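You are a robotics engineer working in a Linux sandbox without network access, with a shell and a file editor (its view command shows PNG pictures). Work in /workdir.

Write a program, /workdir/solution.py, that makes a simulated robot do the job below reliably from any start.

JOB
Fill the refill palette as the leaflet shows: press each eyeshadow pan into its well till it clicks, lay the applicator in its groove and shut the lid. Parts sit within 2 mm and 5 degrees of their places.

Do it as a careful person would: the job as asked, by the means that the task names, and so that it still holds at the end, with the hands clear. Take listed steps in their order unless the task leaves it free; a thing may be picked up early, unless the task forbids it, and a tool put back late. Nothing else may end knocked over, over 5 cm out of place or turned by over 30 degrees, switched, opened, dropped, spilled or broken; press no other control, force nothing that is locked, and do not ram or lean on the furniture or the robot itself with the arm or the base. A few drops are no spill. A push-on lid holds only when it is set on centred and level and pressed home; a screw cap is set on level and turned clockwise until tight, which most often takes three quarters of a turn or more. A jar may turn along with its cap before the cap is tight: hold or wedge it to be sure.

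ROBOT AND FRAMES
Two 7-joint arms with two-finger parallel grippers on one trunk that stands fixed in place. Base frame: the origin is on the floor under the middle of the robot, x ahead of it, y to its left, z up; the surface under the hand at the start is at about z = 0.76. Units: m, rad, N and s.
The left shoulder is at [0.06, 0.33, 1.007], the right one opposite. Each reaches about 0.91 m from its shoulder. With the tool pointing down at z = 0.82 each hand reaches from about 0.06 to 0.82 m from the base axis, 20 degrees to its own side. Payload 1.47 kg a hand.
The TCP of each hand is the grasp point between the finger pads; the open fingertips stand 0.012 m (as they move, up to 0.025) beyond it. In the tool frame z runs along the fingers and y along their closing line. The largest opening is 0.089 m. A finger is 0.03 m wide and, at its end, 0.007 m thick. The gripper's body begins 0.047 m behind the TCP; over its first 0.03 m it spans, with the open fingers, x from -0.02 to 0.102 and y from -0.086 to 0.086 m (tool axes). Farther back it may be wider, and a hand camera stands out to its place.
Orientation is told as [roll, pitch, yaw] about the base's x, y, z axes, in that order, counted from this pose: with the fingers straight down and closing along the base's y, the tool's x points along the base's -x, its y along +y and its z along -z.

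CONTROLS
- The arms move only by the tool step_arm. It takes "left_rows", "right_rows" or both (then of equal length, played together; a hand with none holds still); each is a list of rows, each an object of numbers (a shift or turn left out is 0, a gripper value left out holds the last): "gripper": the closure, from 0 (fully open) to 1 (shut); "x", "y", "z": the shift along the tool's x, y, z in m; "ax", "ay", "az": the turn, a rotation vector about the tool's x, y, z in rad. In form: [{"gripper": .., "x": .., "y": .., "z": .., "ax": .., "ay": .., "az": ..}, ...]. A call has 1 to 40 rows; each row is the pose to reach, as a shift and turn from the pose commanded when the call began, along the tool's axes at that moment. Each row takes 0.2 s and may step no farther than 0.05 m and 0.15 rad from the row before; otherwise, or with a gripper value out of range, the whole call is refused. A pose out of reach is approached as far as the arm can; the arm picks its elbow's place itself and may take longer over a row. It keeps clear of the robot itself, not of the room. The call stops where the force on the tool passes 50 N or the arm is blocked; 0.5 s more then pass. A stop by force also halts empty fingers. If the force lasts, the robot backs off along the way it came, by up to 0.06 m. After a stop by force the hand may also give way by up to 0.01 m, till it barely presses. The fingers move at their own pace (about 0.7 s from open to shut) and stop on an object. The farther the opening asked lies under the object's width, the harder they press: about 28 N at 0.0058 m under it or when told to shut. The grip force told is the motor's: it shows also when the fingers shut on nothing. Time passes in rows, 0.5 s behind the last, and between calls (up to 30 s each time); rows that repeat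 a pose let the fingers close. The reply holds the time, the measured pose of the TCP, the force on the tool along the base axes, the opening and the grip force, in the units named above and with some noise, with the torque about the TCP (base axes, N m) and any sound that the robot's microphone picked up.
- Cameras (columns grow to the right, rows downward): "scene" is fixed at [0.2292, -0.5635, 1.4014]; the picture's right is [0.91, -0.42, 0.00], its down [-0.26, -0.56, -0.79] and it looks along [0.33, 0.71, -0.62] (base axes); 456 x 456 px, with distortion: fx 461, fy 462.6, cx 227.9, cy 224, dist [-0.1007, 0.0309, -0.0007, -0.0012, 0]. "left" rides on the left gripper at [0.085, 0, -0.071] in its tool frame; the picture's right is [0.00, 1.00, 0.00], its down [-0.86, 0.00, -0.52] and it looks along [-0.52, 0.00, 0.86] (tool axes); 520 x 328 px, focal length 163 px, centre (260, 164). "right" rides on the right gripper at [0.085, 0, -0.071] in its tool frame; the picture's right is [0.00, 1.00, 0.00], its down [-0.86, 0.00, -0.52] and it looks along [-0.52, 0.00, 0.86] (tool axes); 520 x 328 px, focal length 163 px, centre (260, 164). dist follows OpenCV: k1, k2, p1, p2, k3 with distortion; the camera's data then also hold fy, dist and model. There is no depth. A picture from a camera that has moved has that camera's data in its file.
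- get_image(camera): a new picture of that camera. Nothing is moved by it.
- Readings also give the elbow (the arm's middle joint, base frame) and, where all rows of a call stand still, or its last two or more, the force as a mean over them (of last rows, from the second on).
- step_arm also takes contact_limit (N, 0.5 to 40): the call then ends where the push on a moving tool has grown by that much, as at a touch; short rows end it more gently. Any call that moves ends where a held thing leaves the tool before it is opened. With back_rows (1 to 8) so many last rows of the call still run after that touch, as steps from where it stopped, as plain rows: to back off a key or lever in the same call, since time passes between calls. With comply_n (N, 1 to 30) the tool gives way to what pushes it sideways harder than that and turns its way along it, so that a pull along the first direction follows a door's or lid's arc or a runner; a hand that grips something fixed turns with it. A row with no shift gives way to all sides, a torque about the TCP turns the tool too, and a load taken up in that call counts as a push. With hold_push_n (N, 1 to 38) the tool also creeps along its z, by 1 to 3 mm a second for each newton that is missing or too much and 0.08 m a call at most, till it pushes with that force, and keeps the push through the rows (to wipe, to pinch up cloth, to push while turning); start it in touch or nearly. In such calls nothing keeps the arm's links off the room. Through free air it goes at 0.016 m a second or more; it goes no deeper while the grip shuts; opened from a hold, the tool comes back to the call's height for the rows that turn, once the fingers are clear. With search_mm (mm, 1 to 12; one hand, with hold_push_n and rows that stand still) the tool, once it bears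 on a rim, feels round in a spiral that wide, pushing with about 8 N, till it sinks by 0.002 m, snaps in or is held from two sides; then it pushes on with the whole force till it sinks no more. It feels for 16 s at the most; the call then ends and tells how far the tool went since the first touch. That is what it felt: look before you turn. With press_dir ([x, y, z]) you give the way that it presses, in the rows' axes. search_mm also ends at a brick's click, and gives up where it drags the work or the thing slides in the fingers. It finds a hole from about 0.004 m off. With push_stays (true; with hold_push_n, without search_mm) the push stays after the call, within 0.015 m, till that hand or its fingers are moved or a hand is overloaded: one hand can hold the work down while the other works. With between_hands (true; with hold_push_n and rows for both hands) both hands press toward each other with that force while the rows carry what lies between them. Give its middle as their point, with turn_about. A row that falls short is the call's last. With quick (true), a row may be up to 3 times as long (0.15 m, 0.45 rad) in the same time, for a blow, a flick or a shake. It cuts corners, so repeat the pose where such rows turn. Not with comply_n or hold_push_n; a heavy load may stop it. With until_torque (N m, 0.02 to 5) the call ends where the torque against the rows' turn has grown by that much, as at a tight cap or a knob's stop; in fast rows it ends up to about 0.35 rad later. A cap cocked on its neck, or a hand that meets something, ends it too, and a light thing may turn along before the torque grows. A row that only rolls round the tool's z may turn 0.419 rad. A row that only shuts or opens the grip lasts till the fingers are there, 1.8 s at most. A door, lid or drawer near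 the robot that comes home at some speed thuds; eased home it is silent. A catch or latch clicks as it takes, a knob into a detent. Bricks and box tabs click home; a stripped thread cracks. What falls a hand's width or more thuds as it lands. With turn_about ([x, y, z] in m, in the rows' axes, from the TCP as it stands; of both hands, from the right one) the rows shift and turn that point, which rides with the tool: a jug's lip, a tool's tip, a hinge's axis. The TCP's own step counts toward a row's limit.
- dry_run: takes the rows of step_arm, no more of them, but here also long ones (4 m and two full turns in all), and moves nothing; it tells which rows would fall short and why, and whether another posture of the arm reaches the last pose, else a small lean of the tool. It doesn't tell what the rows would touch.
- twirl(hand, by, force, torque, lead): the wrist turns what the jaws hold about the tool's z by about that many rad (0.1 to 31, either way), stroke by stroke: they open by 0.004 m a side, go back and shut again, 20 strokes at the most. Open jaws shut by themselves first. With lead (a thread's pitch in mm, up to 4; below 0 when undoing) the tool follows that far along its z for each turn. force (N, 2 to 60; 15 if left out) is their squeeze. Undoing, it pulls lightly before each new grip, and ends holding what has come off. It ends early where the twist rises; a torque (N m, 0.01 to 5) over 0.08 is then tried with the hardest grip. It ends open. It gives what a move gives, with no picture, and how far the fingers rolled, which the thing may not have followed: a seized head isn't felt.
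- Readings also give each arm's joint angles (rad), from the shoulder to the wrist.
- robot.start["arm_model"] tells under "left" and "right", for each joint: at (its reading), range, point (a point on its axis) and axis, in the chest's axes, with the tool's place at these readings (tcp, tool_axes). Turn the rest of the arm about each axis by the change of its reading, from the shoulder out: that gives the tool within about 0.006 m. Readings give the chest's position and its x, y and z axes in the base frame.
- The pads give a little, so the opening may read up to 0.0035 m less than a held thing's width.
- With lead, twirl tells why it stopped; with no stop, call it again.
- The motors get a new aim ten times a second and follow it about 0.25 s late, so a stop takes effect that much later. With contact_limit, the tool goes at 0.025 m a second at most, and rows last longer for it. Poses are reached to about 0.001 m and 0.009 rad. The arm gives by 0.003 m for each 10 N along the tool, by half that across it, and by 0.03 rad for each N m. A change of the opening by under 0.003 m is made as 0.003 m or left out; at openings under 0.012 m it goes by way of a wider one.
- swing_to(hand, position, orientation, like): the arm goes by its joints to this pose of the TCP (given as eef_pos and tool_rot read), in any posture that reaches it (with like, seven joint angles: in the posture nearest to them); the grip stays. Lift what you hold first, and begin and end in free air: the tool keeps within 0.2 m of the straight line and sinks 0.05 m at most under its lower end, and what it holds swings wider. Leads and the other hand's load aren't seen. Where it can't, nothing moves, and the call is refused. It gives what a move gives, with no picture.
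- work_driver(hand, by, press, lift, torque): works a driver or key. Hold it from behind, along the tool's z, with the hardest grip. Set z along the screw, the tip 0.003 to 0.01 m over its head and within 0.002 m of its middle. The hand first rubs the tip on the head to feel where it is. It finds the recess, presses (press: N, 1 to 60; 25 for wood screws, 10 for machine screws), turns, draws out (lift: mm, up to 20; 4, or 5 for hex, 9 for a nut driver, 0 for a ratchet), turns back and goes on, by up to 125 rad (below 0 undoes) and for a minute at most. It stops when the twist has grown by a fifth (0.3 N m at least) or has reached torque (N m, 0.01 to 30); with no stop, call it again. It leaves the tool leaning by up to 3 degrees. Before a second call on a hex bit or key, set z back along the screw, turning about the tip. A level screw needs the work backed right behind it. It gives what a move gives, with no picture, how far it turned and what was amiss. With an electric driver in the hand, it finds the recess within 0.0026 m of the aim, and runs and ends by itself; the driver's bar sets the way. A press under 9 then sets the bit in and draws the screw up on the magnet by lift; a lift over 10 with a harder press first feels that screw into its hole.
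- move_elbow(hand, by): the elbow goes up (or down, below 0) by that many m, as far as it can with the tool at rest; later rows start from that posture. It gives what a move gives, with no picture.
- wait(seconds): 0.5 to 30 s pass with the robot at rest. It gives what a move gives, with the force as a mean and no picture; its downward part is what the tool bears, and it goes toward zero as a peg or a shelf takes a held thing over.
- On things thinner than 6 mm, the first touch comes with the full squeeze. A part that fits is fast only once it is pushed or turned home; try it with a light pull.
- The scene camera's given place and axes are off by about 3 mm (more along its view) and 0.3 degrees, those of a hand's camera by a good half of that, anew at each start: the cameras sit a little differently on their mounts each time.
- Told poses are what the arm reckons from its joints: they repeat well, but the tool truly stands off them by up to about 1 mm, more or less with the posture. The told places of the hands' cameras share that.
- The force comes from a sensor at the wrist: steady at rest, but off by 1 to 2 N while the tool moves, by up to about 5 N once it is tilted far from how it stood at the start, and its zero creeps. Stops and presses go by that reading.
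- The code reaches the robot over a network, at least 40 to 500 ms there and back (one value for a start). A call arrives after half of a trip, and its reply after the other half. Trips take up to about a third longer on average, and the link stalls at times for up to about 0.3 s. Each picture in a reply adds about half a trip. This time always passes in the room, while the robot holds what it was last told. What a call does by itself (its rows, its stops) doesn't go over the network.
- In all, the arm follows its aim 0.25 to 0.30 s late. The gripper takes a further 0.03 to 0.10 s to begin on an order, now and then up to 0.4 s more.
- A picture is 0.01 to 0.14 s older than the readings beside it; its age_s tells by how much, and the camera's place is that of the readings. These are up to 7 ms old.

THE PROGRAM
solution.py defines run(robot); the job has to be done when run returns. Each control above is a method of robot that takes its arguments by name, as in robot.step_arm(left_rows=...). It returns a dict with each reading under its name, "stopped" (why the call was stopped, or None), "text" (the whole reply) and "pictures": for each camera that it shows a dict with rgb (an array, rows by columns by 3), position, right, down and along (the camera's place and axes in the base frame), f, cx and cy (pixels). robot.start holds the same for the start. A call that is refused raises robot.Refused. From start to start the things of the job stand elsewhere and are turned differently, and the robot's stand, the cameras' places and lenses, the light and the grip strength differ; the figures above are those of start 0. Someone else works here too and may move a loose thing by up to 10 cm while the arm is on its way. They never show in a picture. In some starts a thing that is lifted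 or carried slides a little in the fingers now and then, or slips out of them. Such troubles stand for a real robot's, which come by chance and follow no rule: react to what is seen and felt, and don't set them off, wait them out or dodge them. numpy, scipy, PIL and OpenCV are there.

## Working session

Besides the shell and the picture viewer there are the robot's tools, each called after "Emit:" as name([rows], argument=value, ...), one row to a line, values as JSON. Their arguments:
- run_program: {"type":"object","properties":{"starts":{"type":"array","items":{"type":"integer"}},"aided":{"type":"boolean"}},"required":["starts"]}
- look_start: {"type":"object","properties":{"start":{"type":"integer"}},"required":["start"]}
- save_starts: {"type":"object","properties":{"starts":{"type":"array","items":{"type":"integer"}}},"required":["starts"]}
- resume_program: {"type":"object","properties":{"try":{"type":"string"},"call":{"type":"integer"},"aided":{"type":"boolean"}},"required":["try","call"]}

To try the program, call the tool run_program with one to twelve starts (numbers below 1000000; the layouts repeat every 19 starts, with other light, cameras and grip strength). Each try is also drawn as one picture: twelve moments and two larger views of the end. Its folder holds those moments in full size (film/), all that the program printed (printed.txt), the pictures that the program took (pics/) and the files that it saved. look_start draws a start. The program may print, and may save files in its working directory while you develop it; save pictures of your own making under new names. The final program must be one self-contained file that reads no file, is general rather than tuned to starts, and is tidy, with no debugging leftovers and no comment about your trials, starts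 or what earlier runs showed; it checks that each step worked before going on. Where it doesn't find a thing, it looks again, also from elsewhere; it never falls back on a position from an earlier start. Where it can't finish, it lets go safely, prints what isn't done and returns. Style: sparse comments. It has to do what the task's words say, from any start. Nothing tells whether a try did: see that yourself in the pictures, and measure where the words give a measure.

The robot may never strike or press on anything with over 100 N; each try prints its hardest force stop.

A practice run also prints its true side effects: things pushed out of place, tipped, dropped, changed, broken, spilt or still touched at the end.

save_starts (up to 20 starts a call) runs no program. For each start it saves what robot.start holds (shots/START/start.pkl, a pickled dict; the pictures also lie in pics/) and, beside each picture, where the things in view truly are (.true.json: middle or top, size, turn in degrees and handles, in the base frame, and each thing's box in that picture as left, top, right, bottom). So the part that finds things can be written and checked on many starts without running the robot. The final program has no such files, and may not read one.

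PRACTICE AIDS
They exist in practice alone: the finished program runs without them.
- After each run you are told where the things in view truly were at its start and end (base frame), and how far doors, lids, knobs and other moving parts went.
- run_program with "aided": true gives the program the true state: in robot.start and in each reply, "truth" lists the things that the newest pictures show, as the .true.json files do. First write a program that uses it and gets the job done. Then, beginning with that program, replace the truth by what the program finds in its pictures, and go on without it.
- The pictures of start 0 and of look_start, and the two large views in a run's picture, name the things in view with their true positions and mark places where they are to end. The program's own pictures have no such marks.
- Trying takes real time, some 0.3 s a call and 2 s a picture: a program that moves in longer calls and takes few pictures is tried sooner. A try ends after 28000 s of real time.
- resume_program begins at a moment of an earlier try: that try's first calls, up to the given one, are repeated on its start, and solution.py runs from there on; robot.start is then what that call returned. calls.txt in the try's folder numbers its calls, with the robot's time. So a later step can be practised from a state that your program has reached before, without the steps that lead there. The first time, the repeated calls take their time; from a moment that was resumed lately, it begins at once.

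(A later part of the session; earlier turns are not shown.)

```bash
cd /workdir && wc -l dev/*.py && cat dev/job.py
```

```text
    45 dev/base.py
    13 dev/data.py
    35 dev/dbg.py
    28 dev/e1.py
    36 dev/e2.py
    51 dev/e3.py
    67 dev/e4.py
    57 dev/e5.py
     6 dev/e6.py
   215 dev/find.py
   212 dev/find_old.py
   200 dev/hand.py
    72 dev/head.py
   724 dev/job.py
    72 dev/m1.py
    26 dev/util.py
    42 dev/v0.py
    61 dev/v1.py
    71 dev/view.py
    17 dev/x1.py
    23 dev/x2.py
    40 dev/x3.py
    22 dev/x4.py
    21 dev/x5.py
    10 dev/x6.py
    22 dev/x7.py
  2188 total


def title(name):
    return name + ' pan' if name in WELLS else name


def half_size(name):
    return np.full(2, PAN_HALF) if name in WELLS else APPLICATOR_HALF


def usual_top(name):
    return TRAY + PAN_HEIGHT if name in WELLS else TOP + 2 * APPLICATOR_HALF[1]


class Job:
    def __init__(self, robot):
        self.heard = []
        self.hands = [Hand(robot, side, self.heard) for side in ('left', 'right')]
        self.palette = self.leaflet = None
        self.drawn, self.stock = np.zeros(2), []
        self.things, self.tops = {}, {name: usual_top(name) for name in PLACES}
        self.lifted, self.filled, self.blocked, self.duds = set(), [], [], []
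        self.rimless, self.fallen, self.lid_down = None, False, False

    # Room to move

    def gaps(self, hand, poses, width, palette=None, lid=True):
        """For each pose, the distance of the hand and its load from the leaflet and the open lid."""
        palette = self.palette if palette is None else palette
        balls = hand.balls(width)
        points = np.array([p + balls[:, :3] @ R.T for p, R in map(hand.eased, poses)])
        foot, axes = self.leaflet
        reach = LEAFLET_WIDTH / 2 + .03
        gap = box_distance((points - foot) @ axes, (-reach, 0, 0), (reach, LEAFLET_LENGTH, .2))
        if lid and not self.lid_down:
            x, y = np.moveaxis(local(palette, points) - [0, PALETTE[1]], -1, 0)
            across = np.stack([y, points[..., 2] - TOP], -1) @ turn(np.pi - LID_OPEN)
            corners = (-PALETTE[0], 0, -LID_THICK), (PALETTE[0], LID_LENGTH + .004, 0)
            gap = np.minimum(gap, box_distance(np.dstack([x, across]), *corners))
        return (gap - balls[:, 3]).min(1)

    def finger_room(self, name, goal, opening):
        """The open fingertips' distance from the low things that they might land on."""
        faces = np.outer((-1, 1), opening / 2 + np.array([0, .007])).ravel()
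        tips = place(goal[[0, 1, 3]], lattice(np.linspace(-FINGER_HALF, FINGER_HALF, 5), faces), 0)
        boxes = [(self.palette, PALETTE, TOP)]
        boxes += [(np.r_[place(self.palette, WELLS[c], 0)[:2], self.palette[2]], PAN_HALF, SEATED) for c in self.filled]
        boxes += [(pose, half_size(other), SEATED) for other, pose in self.things.items() if other != name]
        return min((box_distance(local(pose, tips), -half, half).min() for pose, half, top in boxes if top > goal[2]),
                   default=1)

    def park(self, hand):
        if not hand.parked:
            rest = hand.wound(np.array([.38, .42 * hand.sign, .95, -.9 * hand.sign, 0]))
            rest[3] = hand.pose[3] + np.clip(rest[3] - hand.pose[3], -1.5, 1.5)
            hand.move(at_height(hand.pose, max(HIGH, hand.pose[2])), rest)
            hand.parked = apart(hand.pose, rest) < .13 and hand.pose[2] > HIGH + .015
            if hand.parked:
                hand.straighten()

    def free(self, hand, way, width):
        """Whether the way keeps a margin, which may be narrow only toward its ends."""
        poses = np.array(between(way, .015))
        gaps = self.gaps(hand, poses, width)
        margin = np.min([gaps[k] + .2 * np.linalg.norm((poses - poses[k])[:, :2], axis=1) for k in (0, -1)], 0)
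        return (gaps > (margin - .003).clip(.002, .018)).all()

    def detours(self, hand, goal):
        """Pairs of poses on ways round the lid's ends that stay over the table, shortest first."""
        start = hand.pose
        pairs = [np.linspace(start, goal, 4)[1:3, :2]]
        pairs += [place(self.palette, [(x * side, y) for y in ys], 0)[:, :2] for side in (-1, 1)
                  for x in (.145, .17, .2) for ys in ((.16, .04), (.11, .02), (.03, -.02), (.02, .14))]
        heights = [max(LOW, min(start[2], goal[2]))] * 2
        pairs.sort(key=lambda pair: np.linalg.norm(np.diff([start[:2], *pair, goal[:2]], axis=0), axis=1).sum())
        for pair in pairs:
            for shares in ((.3, .7), (0, 0), (1, 1), (0, 1), (.5, .5), (0, .5), (.5, 1)):
                vias = np.c_[pair, heights, start[3:] + np.outer(shares, (goal - start)[3:])]
                if all(via[0] > self.leaflet[0][0] - TABLE_DEPTH and hand.stretch(via) < REACH
                       and abs(hand.twist(via)) < 2.95 and abs(hand.wound(via)[3] - via[3]) < 1 for via in vias):
                    yield vias

    def route(self, hand, goal, width):
        """A free way to goal: over the lid, or with a load as low as may be, lest it fall far."""
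        close = np.linalg.norm((goal - hand.pose)[:2]) < .065 and abs(wrap(goal[3] - hand.pose[3])) < .2
        goal = hand.near(goal) if close else hand.wound(goal)
        options = [(0, [])] if close else []
        if hand.load is not None:
            detours = [[], *self.detours(hand, goal)]
            options += [(z, vias) for z in (LOW, CLEAR, .83, .86) for vias in detours]
        for z, vias in options + [(HIGH, [])]:
            way = [at_height(pose, max(z, pose[2])) for pose in (hand.pose, *vias, goal)]
            if z == HIGH or self.gaps(hand, way, width).min() > 0 and self.free(hand, [hand.pose, *way, goal], width):
                if hand.load is not None: note('  ROUTE', z, len(vias))  #dbg
                return [*way, goal]

    def travel(self, hand, goal, width=None):
        """Takes the hand to goal, if need be by way of a better posture; tells whether it arrived."""
        opening = hand.width if width is None else width
        twisted = abs(hand.joints[0]) > 2.4 or abs(hand.joints[2]) > 1.3
        for anew in (twisted and hand.load is None, True):
            for other in self.hands:
                if other is not hand or anew:
                    self.park(other)
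            way = self.route(hand, goal, opening)
            tight = self.gaps(hand, between(way[-2:], .02), opening).min() < .006
            arrived = hand.move(*way[:-1] if tight else way, width=width, step=.04 if hand.load is None else .022)
            if arrived and tight:
                arrived = hand.move(way[-1], step=.01, contact_limit=6)
            if arrived or 'force' in (hand.stopped or ''):
                return arrived
        return False

    def spot(self, xy, z, yaw, lean=0., palette=None):
        palette = self.palette if palette is None else palette
        return np.r_[place(palette, xy, z), palette[2] + yaw, lean]

    # Finding things

    def allowed(self, points, name):
        """Rules out the things pictured on the leaflet and the empty groove, which looks like the applicator."""
        foot, axes = self.leaflet
        d = (place(np.zeros(3), points[..., :2], SEATED) - foot) @ axes
        ok = (d[..., 2] < -.01) | (abs(d[..., 0]) > LEAFLET_WIDTH / 2 + .03)
        if name == 'applicator' and name not in self.lifted:
            ok &= (abs(local(self.palette, points) - GROOVE) > GROOVE_HALF).any(-1)
        return ok

    def likely(self, points, name):
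        """Favours places near where the thing last was, but not those of others or where it was sought in vain."""
        weight = self.allowed(points, name) * .5 ** sum(apart(points, xy) < .02 for xy in self.duds)
        weight *= .3 ** sum(apart(points, pose) < .01 for other, pose in self.things.items() if other != name)
        spread = .15 * 2 ** max(len(self.duds) - 1, 0)
        return weight / (1 + (apart(points, self.things[name]) / spread) ** 2) if name in self.things else weight

    def notice(self, view, centre, radius, breadths=(PAN_HALF,)):
        """For each thing, the score and flat pose of its best match near centre."""
        found = {'applicator': match_applicator(view, centre, radius, TRAY + .011, self.likely)}
        poses, scores, _ = match_pans(view, centre, radius, TRAY + PAN_HEIGHT, breadths)
        for colour, score in scores.items():
            score = score * self.likely(poses, colour)
            found[colour] = score.max(), poses[score.argmax()]
        return found

    def locate(self, view, name, near, top, radius):
        """The exact flat pose of a thing close by, if the view shows it."""
        if name in WELLS:
            poses, scores, _ = match_pans(view, near[:2], radius, top)
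            scores = scores[name] * self.allowed(poses, name)
            fits = [(scores[k], fit_pan(view, poses[k], top)) for k in np.argsort(-scores)[:8]]
            score, pose = best_of((score * share ** 3, pose) for score, (pose, _, share, _) in fits)
        else:
            axis = top - APPLICATOR_HALF[1]
            score, pose = match_applicator(view, near[:2], radius, axis, self.allowed)
            pose = fit_applicator(view, pose, axis)
        error(name, pose, round(score, 2))  #dbg
        return pose if score > .23 else None

    def survey(self):
        """Finds the leaflet, the palette and the loose things with both hands' cameras."""
        pairs = []
        for hand in self.hands:
            self.park(hand)
        for x, y, lean in ((.46, .13, .5), (.56, .17, .2), (.42, .2, .6), (.5, .15, .4)):
            for hand in self.hands:
                goal = hand.wound(np.array([x, y * hand.sign, .95, 0, lean]))
                hand.move(at_height(hand.pose, max(HIGH, hand.pose[2])), goal, width=0)
            pairs.append([hand.look('survey') for hand in self.hands])
            if len(pairs) > 1:
                score, *self.leaflet = find_leaflet(pairs)
                note('leaflet', score, self.leaflet[0] * 1000)  #dbg
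                if score > 80:
                    break
        else:
            raise Unfinished('the leaflet was not found')
        views = sum(pairs, [])
        _, self.palette = best_of(match_palette(view, self.filled, np.array([.58, 0]), .25, ALL_WAYS, .002)
                                  for view in views)
        found = [self.notice(view, np.array([.6, 1.2 * view.p[1]]), .28) for view in views]
        for name in PLACES:
            score, pose = best_of(matches[name] for matches in found)
            if score > .38:
                self.things[name] = pose
                self.stock += [pose, pose - [.06, 0, 0]]
                error(name, pose, score)  #dbg
        for hand in self.hands:
            self.inspect(hand, .006)

    def see_palette(self, hand, view, play=.001, wide=False):
        """Updates the palette's pose and the camera's height from the view, if it shows the palette."""
        searches = [(.015, self.palette[2] + np.radians(np.arange(-6, 7, 2)), .001), (.13, ALL_WAYS, .002)]
        for radius, yaws, step in searches[wide:]:
            view.p[2] = view.told[2] + hand.lift
            score, pose = match_palette(view, self.filled, self.palette[:2], radius, yaws, step)
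            pose, count, share, _ = fit_palette(view, pose, self.filled, play)
            error('palette', pose, round(score), count, round(share, 2), round((view.p - view.told)[2] * 1000, 1))  #dbg
            if score > 350 and count > 120 and share > .55:
                self.palette, hand.lift = pose, (view.p - view.told)[2]
                return True
        return False

    def inspect(self, hand, play=.001):
        """Looks at the palette from above, from other sides too if need be."""
        for aside in (0, .05, -.05, .1, -.1):
            out = self.palette[:2] - hand.shoulder[:2]
            yaw = np.arctan2(out[1], out[0]) + .4 * hand.sign
            goal = np.r_[place(np.r_[self.palette[:2], yaw], (.02, aside), HIGH), yaw, 0]
            while hand.stretch(goal) > REACH + .02 or self.gaps(hand, [goal], hand.width, lid=False)[0] < .02:
                goal[:2] -= .01 * out / np.linalg.norm(out)
            self.travel(hand, goal)
            if self.see_palette(hand, hand.look('inspect'), play, wide=True):
                return
        raise Unfinished('the palette was not found')

    def hover(self, hand, where, width=None):
        """Goes to a pose over the palette, following the palette if it has moved; gives the view from there."""
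        for _ in range(4):
            goal = where()
            arrived = self.travel(hand, goal, width)
            view = hand.look('hover')
            if not self.see_palette(hand, view):
                self.inspect(hand)
            elif arrived and np.linalg.norm((where() - goal)[:2]) < .012 and abs(wrap(where()[3] - goal[3])) < .15:
                return view
        raise Unfinished('the hand could not get over the palette')

    def search(self, name):
        """Looks over the table from one place after another for a loose thing."""
        self.tops.pop(name, None)
        stations = [(x, y) for x in (.6, .48, .68) for y in (.22, -.22, 0)]
        if name in self.things:
            last = self.things[name]
            stations = [(last[0] - .02, last[1])] + sorted(stations, key=lambda xy: apart(xy, last))
        found = []
        for x, y in stations:
            hand = self.hands[int(y < 0)]
            goal = np.array([x, y, HIGH + .02, 0, .1])
            while self.gaps(hand, [goal], .05)[0] < .02 and goal[0] > .4:
                goal[0] -= .01
            self.travel(hand, goal, .05)
            breadths = BREADTHS if self.fallen else BREADTHS[:1]
            found.append(self.notice(hand.look('search ' + name), goal[:2] - [.02, 0], .25, breadths)[name])
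            score, pose = best_of(found)
            if score > max(.42 - .04 * len(found), .1) and len(found) >= min(3 * len(self.duds) - 3, len(stations)):
                self.things[name] = pose
                error(name, pose, score)  #dbg
                return
        raise Unfinished(f'the {title(name)} was not found')

    # Sliding the palette

    def owner(self, name):
        if name not in self.things:
            self.search(name)
        return min(self.hands, key=lambda hand: np.linalg.norm(self.things[name][:2] - hand.shoulder[:2]))

    def seat(self, hand, name, z, lean=0., palette=None):
        """The fingertips' pose over the place where the thing belongs."""
        if name in WELLS:
            return self.spot(WELLS[name], z, np.pi / 2, lean, palette)
        ways = [self.spot(GROOVE, z, yaw, lean, palette) for yaw in (0, np.pi)]
        return min(ways, key=lambda pose: attitude(pose[3])[0, 0] + 2 * (abs(hand.twist(pose)) > 2.9))

    def workable(self, shift, work):
        """Whether each (hand, thing, lean) can be put in with the palette shifted so far."""
        palette = self.palette + [*shift, 0]
        seats = [(hand, self.seat(hand, name, TOP, lean, palette)) for hand, name, lean in work]
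        return all(hand.stretch(pose) < EASY_REACH and self.gaps(hand, [pose], .032, palette, lid=False)[0] > .012
< truncated lines 297-458 >
...plicator sideways under a fingertip, away from what keeps the fingers from taking it."""
        way = np.r_[turn(goal[3])[:, 1], 0, 0, 0] * (-1) ** len(self.blocked)
        way = max(way, -way, key=lambda side: min(self.finger_room(name, goal + .008 * side, .014), .005))
        hand.move(at_height(goal + .002 * way, hand.pose[2]), width=0)
        hand.still(3, 0)
        z = hand.touch(TABLE + .003)
        hand.move(at_height(goal + .018 * way, z - .0003), step=.002, contact_limit=5)
        note('  ROLL', way[:2], round(z * 1000, 1))  #dbg
        hand.rise(CLEAR)

    def overlook(self, name):
        """A view from straight above the thing."""
        hand, xy = self.owner(name), self.things[name][:2]
        inward = hand.shoulder[:2] - xy
        yaws = np.arctan2(inward[1], inward[0]) + np.array([0, .7, -.7, 1.4, -1.4, 2.1, -2.1])
        goals = [np.r_[place(np.r_[xy, yaw], (.0586, 0), z), yaw, -.25] for z in (.83, .87, HIGH) for yaw in yaws]
        gaps = [self.gaps(hand, between([goal, at_height(goal, HIGH)], .02), .05).min() for goal in goals]
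        costs = [max(.015 - gap, 0) + max(hand.stretch(goal) - REACH, 0) for goal, gap in zip(goals, gaps)]
        self.travel(hand, goals[np.argmin(costs)], .05)
        return hand.look('over ' + name)

    def examine(self, colour):
        """Finds out how a pan lies and, unless that is flat and face up, sets it down anew; tells whether it is in."""
        view = self.overlook(colour)
        poses, scores, breadths = match_pans(view, self.things[colour][:2], .024, SEATED, BREADTHS, any_colour=.2)
        best = scores[colour].argmax()
        error(colour, poses[best], 'OVER', [round(max(scores[colour][breadths == b], default=0), 2) for b in BREADTHS])  #dbg
        if scores[colour][best] < .1:
            raise Astray
        pose, oblong = poses[best], breadths[best] < PAN_HALF
        self.things[colour] = pose
        if apart(local(self.palette, pose), WELLS[colour]) < .007 and self.press_home(self.owner(colour), colour):
            return True
        hand, goal, _ = self.grasp(colour, TOP, oblong)
        top = self.feel(hand, goal)
        for well in WELLS.values():
            if top < SEATED + .0025 and apart(local(self.palette, pose), well) < .007:
                self.things[colour] = self.spot(well, top, 0)[[0, 1, 3]]
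        flat = top < PAN_LEVELS[-1] + .0012 and goal[4] >= 0
        if flat:
            top = PAN_LEVELS[abs(PAN_LEVELS - top).argmin()]
            *_, swell = fit_pan(view, pose, top)
            note('  RIM', colour, round(swell * 1000, 2), (truth_of(colour) or {}).get('tilt'))  #dbg
            if swell < self.rimless or not self.fallen:
                self.tops[colour] = top
                return False
        depth = top - .006 if top < SEATED - .001 else max(top - .008, TOP + .0015)
        hand, goal, opening = self.grasp(colour, depth, oblong)
        self.travel(hand, at_height(goal, top + .025), opening)
        if self.grip(hand, colour, hand.near(goal), opening, top) is not None:
            self.rimless, self.fallen = swell + .00015 if flat else self.rimless, True
            self.set_down(hand, colour, inverted=flat)
        elif scores[colour][best] < .6:
            raise Astray
        return False

    def bare_spot(self, hand):
        """A pose over the bare table in front of the trays, with room to tip the hand."""
        def trouble(pose):
            ends = [np.r_[pose[:2], TOP, pose[3], lean] for lean in STROKE]
            room = box_distance(local(self.palette, pose), -PALETTE, PALETTE)
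            return (max(.08 - room, 0) + max(.025 - self.gaps(hand, ends, .04).min(), 0)
                    + sum(max(abs(hand.stretch(end) - .38) - .24, 0) + (abs(hand.twist(end)) > 2.7) for end in ends))

        return min((np.array([self.leaflet[0][0] - x, y * hand.sign, CLEAR, yaw * hand.sign, 0]) for x in (.33, .36, .3)
                    for y in (.2, .15, .25, .1, .3) for yaw in np.radians((90, 45, 225))), key=trouble)

    def set_down(self, hand, name, inverted=False):
        """Puts the load on the bare table; a pan that is inverted or stands on its side is then tipped over."""
        hand.rise(CLEAR)
        self.travel(hand, np.r_[self.bare_spot(hand)[:4], hand.pose[4]])
        upright = hand.touch(TABLE + .003) > TABLE + .016 + .008 * abs(hand.pose[4]) and name in WELLS
        note('  SETDOWN', round(hand.pose[2] * 1000, 1), inverted, upright)  #dbg
        hand.let_go()
        self.things[name], self.blocked, self.duds = hand.pose[[0, 1, 3]], [], []
        for height in (.008, .016) if inverted else (.016,) if upright else ():
            hand.tip_over(TABLE + height)
        hand.rise(CLEAR)

    # Putting in

    def press_in(self, hand, colour, lean, held):
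        """Presses the held pan into its well and lets go of it; tells whether it snapped in."""
        def proud():
            return (hand.pose[:3] + hand.R @ held)[2] - SEATED

        self.hover(hand, lambda: self.seat(hand, colour, TOP + .024, lean))
        inhand(hand, colour, held)  #dbg
        goal = hand.near(self.seat(hand, colour, SEATED, lean))
        goal[:3] -= attitude(*goal[3:]) @ held
        hand.move(at_height(goal, goal[2] + .018), at_height(goal, goal[2] + .011), step=.005)
        hand.move(goal, step=.003, contact_limit=3)
        note('  touch', round(proud() * 1000, 1), (goal - hand.pose)[:3] @ hand.R * 1000)  #dbg
        hand.push(20)
        if not hand.snapped() and proud() > .0028:
            hand.still(9, hold_push_n=24, search_mm=4, press_dir=(-hand.R[2]).tolist())
        if not hand.snapped() and proud() < .0048:
            hand.push(27)
        note('  PRESS', colour, hand.side, round(proud() * 1000, 1), hand.heard)  #dbg
        if not hand.snapped() and (proud() > .0028 or self.fallen):
            # A fallen pan that goes down without a click lies face down.
            self.set_down(hand, colour, inverted=proud() < .0028)
            return False
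        self.things[colour] = hand.pose[[0, 1, 3]]
        hand.let_go()
        hand.rise(TOP + .03)
        return hand.snapped()

    def press_home(self, hand, colour):
        """Presses on a pan that lies loose in its well; tells whether it is home."""
        self.hover(hand, lambda: self.seat(hand, colour, TOP + .04), 0)
        hand.move(hand.near(self.seat(hand, colour, TOP + .035)), step=.01)
        if hand.touch(SEATED - .002) < SEATED + .003:
            for force in (20, 28):
                if not hand.snapped():
                    hand.push(force)
        down = abs(hand.pose[2] - SEATED) < .0012
        note('  HOME', colour, round(hand.pose[2] * 1000, 1), hand.heard)  #dbg
        hand.rise(TOP + .035)
        return hand.snapped() or down and not self.fallen

    def lay_in(self, hand, name, held):
        """Lays the held applicator in its groove; tells whether it lies right."""
        self.hover(hand, lambda: self.seat(hand, name, TOP + .025))
        inhand(hand, name, held)  #dbg
        goal = hand.near(self.seat(hand, name, TOP + .0005))
        goal[:2] -= (attitude(*goal[3:]) @ held)[:2]
        hand.move(at_height(goal, TOP + .016), at_height(goal, TOP + .01), step=.004)
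        hand.move(goal, step=.002, contact_limit=3)
        self.things[name] = hand.pose[[0, 1, 3]]
        hand.let_go()
        hand.rise(TOP + .03)
        return self.true_up(hand, name)

    def true_up(self, hand, name):
        """Nudges the applicator by its end to the middle of its groove; tells whether it lies there."""
        bias = 0
        for nudges in range(6):
            view = self.hover(hand, lambda: self.seat(hand, name, TOP + .05), .014)
            goal = hand.near(self.seat(hand, name, TOP + .014))
            pose = self.locate(view, name, goal, TOP + .004, .015)
            seat(name)  #dbg
            if pose is None:
                return False
            along, across = local(self.palette, pose) - GROOVE
            note('  LIES', round(along * 1000, 1), round(across * 1000, 1))  #dbg
            if abs(across) > .004 or abs(wrap(pose[2] - goal[3], np.pi)) > .09:
                return False
            if abs(along) < .0013:
                hand.move(goal, width=0, step=.01)
                sunk = hand.touch(TOP) < TOP + .0047
                note('  SUNK', round(hand.pose[2] * 1000, 1))  #dbg
                hand.rise(TOP + .03)
                return sunk
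            bias += along if nudges else 0
            outward = np.r_[turn(self.palette[2])[:, 0] * np.sign(along), 0, 0, 0]
            goal += outward * (APPLICATOR_HALF[0] + FINGER_HALF - bias * np.sign(along))
            start = goal + outward * (abs(along) + .006)
            hand.move(start, width=0, step=.01, contact_limit=6)
            hand.move(at_height(goal, hand.touch(TOP - .002) + .001), step=.001, contact_limit=4)
            note('  NUDGE', round(hand.pose[2] * 1000, 1), (hand.pose - goal)[:2] * 1000, round(hand.stretch(goal), 3), self.gaps(hand, [goal], 0) * 1000)  #dbg
            hand.move(at_height(start, TOP + .006), at_height(start, TOP + .05), step=.01)
        return False

    def attempt(self, name):
        """Takes one step toward having the thing in its place; tells whether it is in."""
        if name not in self.things:
            self.search(name)
        if name in WELLS and name not in self.tops:
            return self.examine(name)
        over = self.approach(name)
        if over is None:
            return False
        hand, goal, opening = over
        if name not in self.tops:
            top = self.feel(hand, goal)
            if top < SEATED - .002 and apart(local(self.palette, goal), GROOVE) < .012 and self.true_up(hand, name):
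                return True
            self.tops[name] = top
            return False
        held = self.grip(hand, name, goal, opening, self.tops[name])
        if held is not None:
            return self.press_in(hand, name, goal[4], held) if name in WELLS else self.lay_in(hand, name, held)
        if name not in WELLS and name in self.lifted:
            self.roll(hand, name, goal)
        return False

    def fill(self, name):
        note('==', name)  #dbg
        self.blocked, self.duds, self.rimless, self.fallen = [], [], RIMLESS.get(name), False
        self.heard.clear()
        for _ in range(35):
            try:
                if self.attempt(name):
                    self.filled.append(name)
                    del self.things[name]
                    hand = next(hand for hand in self.hands if not hand.parked)
                    self.see_palette(hand, hand.look('seated ' + name))
                    seat(name)  #dbg
                    return
            except Dropped as fall:
                note('  LOST', name)  #dbg
                self.things[name] = np.r_[fall.args[0], 0]
                self.blocked, self.duds, self.fallen = [], [], True
                self.search(name)
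            except Astray:
                note('  DUD', name)  #dbg
                if not (self.fallen and self.uncover(name)):
                    self.duds.append(self.things[name][:2])
                self.search(name)
        raise Unfinished(f'the {title(name)} could not be put in')

    # The lid

    def lid_way(self, x, yaw):
        """Poses and openings in which the fingers straddle the lid's free edge and follow it down."""
        angles = np.linspace(LID_OPEN, .3, 32)
        widths = np.interp(angles, [.3, .5, .8], [.085, .06, .04])
        ys = PALETTE[1] - LID_LENGTH * np.cos(angles) - np.interp(angles, [1.1, LID_OPEN], [0, .014]) + widths / 2
        zs = TOP + LID_LENGTH * np.sin(angles) - np.interp(angles, [.3, .8], [.008, .014]) + fingertip(widths) - TIP
        return [self.spot((x, y), z, yaw) for y, z in zip(ys, zs)], widths

    def lower_lid(self):
        """Guides the lid down till it rests on the pans' side; gives the hand that did it, and its yaw."""
        def trouble(hand, x, yaw):
            way = self.lid_way(x, yaw)[0]
            return (abs(x) + 5 * max(max(map(hand.stretch, way)) - .6, 0) + (max(abs(hand.twist(p)) for p in way) > 2.9)
                    + 20 * max(.03 - self.gaps(hand, way, .06, lid=False).min(), 0))

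        hand, x, yaw = min(((hand, x, yaw) for hand in self.hands for x in (-.06, -.035, .035, .06)
                            for yaw in (0, np.pi)), key=lambda hold: trouble(*hold))
        note('  lid by', hand.side, x, yaw, trouble(hand, x, yaw))  #dbg
        self.hover(hand, lambda: at_height(self.lid_way(x, yaw)[0][0], HIGH), .04)
        way, widths = self.lid_way(x, yaw)
        hand.move(hand.near(way[0]), step=.005, contact_limit=4)
        hand.play([hand.eased(pose) for pose in way], widths, contact_limit=8)
        hand.move(hand.pose + [*turn(self.palette[2]) @ [0, -.012], 0, 0, 0], step=.002, contact_limit=4)
        hand.rise(TOP + .05)
        return hand, yaw

    def shut_lid(self):
        note('== lid')  #dbg
        for _ in range(3):
            hand, yaw = self.lower_lid()
            hand.heard.clear()
            hand.look('lid')  #dbg
            hand.move(hand.near(self.spot((0, -.05), TOP + .048, yaw)), width=0)
            self.lid_down = hand.touch(SHUT - .004) > SHUT - .002
            for force in (4, 8, 14, 22):
                if self.lid_down and ('click' not in hand.heard or hand.pose[2] > SHUT + .002):
                    hand.push(force)
            shut = self.lid_down and hand.pose[2] < SHUT + (.002 if 'click' in hand.heard else .0008)
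            note('  LID', hand.pose[2], hand.heard)  #dbg
            hand.rise(TOP + .06)
            hand.look('shut')  #dbg
            if shut:
                return
            if self.lid_down:
                break
        raise Unfinished('the lid did not click shut')

    def work(self):
        self.survey()
        for colour in WELLS:
            self.fill(colour)
        self.slide_back()
        self.fill('applicator')
        self.shut_lid()

    def leave(self):
        """Puts down whatever is still held and takes the hands clear."""
        for hand in self.hands:
            with contextlib.suppress(Dropped, hand.robot.Refused):
                if hand.load is not None:
                    self.set_down(hand, next(name for name in PLACES if name not in self.filled))
                elif not hand.parked:
                    hand.let_go()
        for hand in self.hands:
            with contextlib.suppress(Dropped, hand.robot.Refused):
                self.park(hand)


def run(robot):
    job = Job(robot)
    JOB.append(job)  #dbg
    try:
        job.work()
    except Exception as trouble:
        traceback.print_exc()  #dbg
        left = [title(name) for name in PLACES if name not in job.filled] + ['lid']
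        print(f'Stopped: {trouble}. Not done: {", ".join(left)}.')
    else:
        print('All pans and the applicator are in, and the lid is shut.')
    job.leave()
    dump()  #dbg
```

```bash
cd /workdir && sed -n 295,460p dev/job.py
```

```text
        if (thing - self.palette)[:2] @ back < PALETTE[1] or room((0, 0), thing) > .03:
            return False
        foot, axes = self.leaflet
        edge = foot + np.outer(np.linspace(-.5, .5, 40) * LEAFLET_WIDTH, axes[:, 0])
        shifts = lattice(*[np.linspace(-.1, .1, 21)] * 2).reshape(-1, 2)
        self.slide(min((shift for shift in shifts if room(shift, thing) > .04 and shift @ back < 0), key=trouble))
        return True

    def slide(self, shift):
        """Takes the palette by the wall in front of its groove and slides it."""
        note('SLIDE', shift * 1000)  #dbg
        depth, opening, tried = TOP - .0035, .0135, []

        def trouble(hand, xy, yaw):
            ends = [self.spot(xy, depth, yaw, palette=self.palette + [*k * shift, 0]) for k in (0, 1)]
            return (abs(xy[0]) + .1 * tried.count(xy) + 20 * max(max(map(hand.stretch, ends)) - .61, 0)
                    + (max(abs(hand.twist(pose)) for pose in ends) > 2.95)
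                    + 20 * max(.025 - self.gaps(hand, ends, opening, lid=False).min(), 0))

        for _ in range(4):
            hand, xy, yaw = min(((hand, (x, -.0522), yaw) for hand in self.hands for x in (-.035, 0, .035)
                                 for yaw in (0, np.pi)), key=lambda hold: trouble(*hold))
            tried.append(xy)
            self.hover(hand, lambda: self.spot(xy, TOP + .025, yaw), opening)
            hand.move(hand.near(self.spot(xy, TOP + .011, yaw)), step=.01)
            if hand.touch(depth) < depth + .0015:
                hand.still(1, 0)
                if abs(hand.width - .0085) < .003:
                    start = hand.pose
                    hand.move(start + [*shift, 0, 0, 0], step=.008, contact_limit=10)
                    went = (hand.pose - start)[:2]
                    self.palette, self.drawn, shift = self.palette + [*went, 0], self.drawn + went, shift - went
                hand.let_go()
            hand.rise(TOP + .025)
            if self.see_palette(hand, hand.look('slid')) and np.linalg.norm(shift) < .008:
                return
        raise Unfinished('the palette could not be slid')

    # Picking

    def holds(self, hand, name, z, oblong):
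        """Fingertip poses round a thing: upright as far as the arm allows, or leaning to get a stray pan out."""
        pose, pan = self.things[name], name in WELLS
        stray = pan and name not in self.tops
        for yaw in pose[2] + np.add.outer(np.arange(0, 4, 1 + oblong) * np.pi / 2, (0, -.09, .09)).ravel():
            for leans in [np.arange(7 if pan else 1) * .04] + [(-.3,), (-.55,), (-.8,)] * stray:
                goals = [np.r_[pose[:2], z + .008 * abs(lean), yaw, lean] for lean in leans]
                yield from [goal for goal in goals if hand.stretch(goal) < REACH][:1]

    def grasp(self, name, z, oblong):
        """The best hand, fingertip pose and opening to take a thing."""
        openings = [.046] * (name not in self.tops) + [.038, .0325] if name in WELLS else [.024, .014]
        options = []
        for hand in self.hands:
            for goal in self.holds(hand, name, z, oblong):
                gap = self.gaps(hand, between([goal, at_height(goal, HIGH)], .02), openings[0]).min()
                twist, yaw = hand.twist(goal), goal[3]
                askew = wrap(yaw - self.things[name][2], np.pi / 2)
                cost = (60 * max(.025 - gap, 0) + 4 * abs(goal[4]) + 3 * abs(askew)
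                        + (abs(twist) > 3) + 15 * max(hand.stretch(goal) - .62, 0) + (hand is not self.owner(name))
                        + .05 * abs(twist - hand.twist(self.seat(hand, name, TOP)))
                        + 2 * (goal[4] >= 0 and len(self.blocked) > 1))
                for extra, opening in zip((0, .3, .6), openings if gap > .002 else ()):
                    extra += 300 * np.clip(.002 - self.finger_room(name, goal, opening), 0, .005)
                    extra += sum(abs(wrap(a - yaw, np.pi if w else 2 * np.pi)) < .3
                                 for a, w in self.blocked if w in (opening, None))
                    options.append((-cost - extra, hand, goal, opening))
        if not options:
            raise Astray
        return best_of(options)[1:]

    def approach(self, name):
        """Measures the thing from just above it; gives the hand, its grasp and opening if it lies as expected."""
        top = self.tops.get(name, usual_top(name) + .004)
        hand, goal, opening = self.grasp(name, top - .006, name not in WELLS)
        if name in self.tops:
            self.make_room(hand, name, goal[4])
        arrived = self.travel(hand, at_height(goal, top + .033), opening)
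        pose = self.locate(hand.look('above ' + name), name, self.things[name], top, .05)
        if pose is None or not arrived:
            self.blocked.append((goal[3], None))
        if pose is None:
            if self.fallen:
                # Glare on a pan that lies face down hides its colour.
                self.rimless = -np.inf
            if len(self.blocked) > 1:
                raise Astray
            return self.search(name)
        self.things[name] = pose
        askew = wrap(pose[2] - goal[3], np.pi / 2 if name in WELLS else np.pi)
        if apart(pose, goal) > .015:
            self.tops.pop(name, None)
        elif arrived and abs(askew) < .25:
            goal[:2] = pose[:2]
            if abs(hand.twist(goal + [0, 0, 0, askew, 0])) < 3:
                goal[3] += askew
            return hand, hand.near(goal), opening

    def grip(self, hand, name, goal, opening, top):
        """Takes the thing; gives where the middle of its top lies from the fingertips, in tool axes."""
        half, measured = half_size(name), self.tops.pop(name, None)
        hand.move(at_height(goal, top + .007 + .015 * abs(goal[4])), step=.01)
        if hand.touch(goal[2]) < top - .0038 + .008 * abs(goal[4]):
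            hand.still(1, 0)
            # A low grip that is too wide has caught a tray's rim as well.
            if -.003 < hand.width - 2 * half[1] < (.0018 if measured or top < SEATED - .001 else .013):
                hand.look('gripped ' + name)  #dbg
                held = (np.r_[self.things[name][:2], top] - hand.pose[:3]) @ hand.R * [1, 0, 1]
                note('  HELD', name, held * 1000)  #dbg
                hand.load = held + block(np.zeros(3), 0, half, TIP, TIP + min(2 * half[1], PAN_HEIGHT))
                self.lifted.add(name)
                self.heard.clear()
                return held
            hand.still(3, opening)
        note('  MISSED', name, round((top - hand.pose[2]) * 1000, 1), goal[4])  #dbg
        self.blocked.append((goal[3], opening if goal[4] >= 0 else None))
        hand.rise(top + .02)

    # Things that have been moved or have fallen

    def feel(self, hand, goal):
        """How high the thing lies, by a light touch."""
        self.travel(hand, at_height(goal, CLEAR + .005), 0)
        top = hand.touch(TABLE + .003) + .0005 - .015 * np.sin(abs(goal[4]))
        note('  FELT', 'it', round(top * 1000, 1))  #dbg
        hand.rise(hand.pose[2] + .01)
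        xy = local(self.palette, goal)
        floor = TOP if (abs(xy) < PALETTE).all() else TRAY
        if any(apart(xy, WELLS[colour]) < .024 for colour in self.filled):
            floor = SEATED
        if not floor + .0022 < top < CLEAR:
            raise Astray
        return top

    def roll(self, hand, name, goal):
        """Rolls the applicator sideways under a fingertip, away from what keeps the fingers from taking it."""
        way = np.r_[turn(goal[3])[:, 1], 0, 0, 0] * (-1) ** len(self.blocked)
        way = max(way, -way, key=lambda side: min(self.finger_room(name, goal + .008 * side, .014), .005))
        hand.move(at_height(goal + .002 * way, hand.pose[2]), width=0)
        hand.still(3, 0)
        z = hand.touch(TABLE + .003)
        hand.move(at_height(goal + .018 * way, z - .0003), step=.002, contact_limit=5)
        note('  ROLL', way[:2], round(z * 1000, 1))  #dbg
        hand.rise(CLEAR)

    def overlook(self, name):
        """A view from straight above the thing."""
        hand, xy = self.owner(name), self.things[name][:2]
        inward = hand.shoulder[:2] - xy
        yaws = np.arctan2(inward[1], inward[0]) + np.array([0, .7, -.7, 1.4, -1.4, 2.1, -2.1])
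        goals = [np.r_[place(np.r_[xy, yaw], (.0586, 0), z), yaw, -.25] for z in (.83, .87, HIGH) for yaw in yaws]
        gaps = [self.gaps(hand, between([goal, at_height(goal, HIGH)], .02), .05).min() for goal in goals]
        costs = [max(.015 - gap, 0) + max(hand.stretch(goal) - REACH, 0) for goal, gap in zip(goals, gaps)]
        self.travel(hand, goals[np.argmin(costs)], .05)
        return hand.look('over ' + name)

    def examine(self, colour):
        """Finds out how a pan lies and, unless that is flat and face up, sets it down anew; tells whether it is in."""
        view = self.overlook(colour)
        poses, scores, breadths = match_pans(view, self.things[colour][:2], .024, SEATED, BREADTHS, any_colour=.2)
        best = scores[colour].argmax()
        error(colour, poses[best], 'OVER', [round(max(scores[colour][breadths == b], default=0), 2) for b in BREADTHS])  #dbg
        if scores[colour][best] < .1:
            raise Astray
        pose, oblong = poses[best], breadths[best] < PAN_HALF
        self.things[colour] = pose
```

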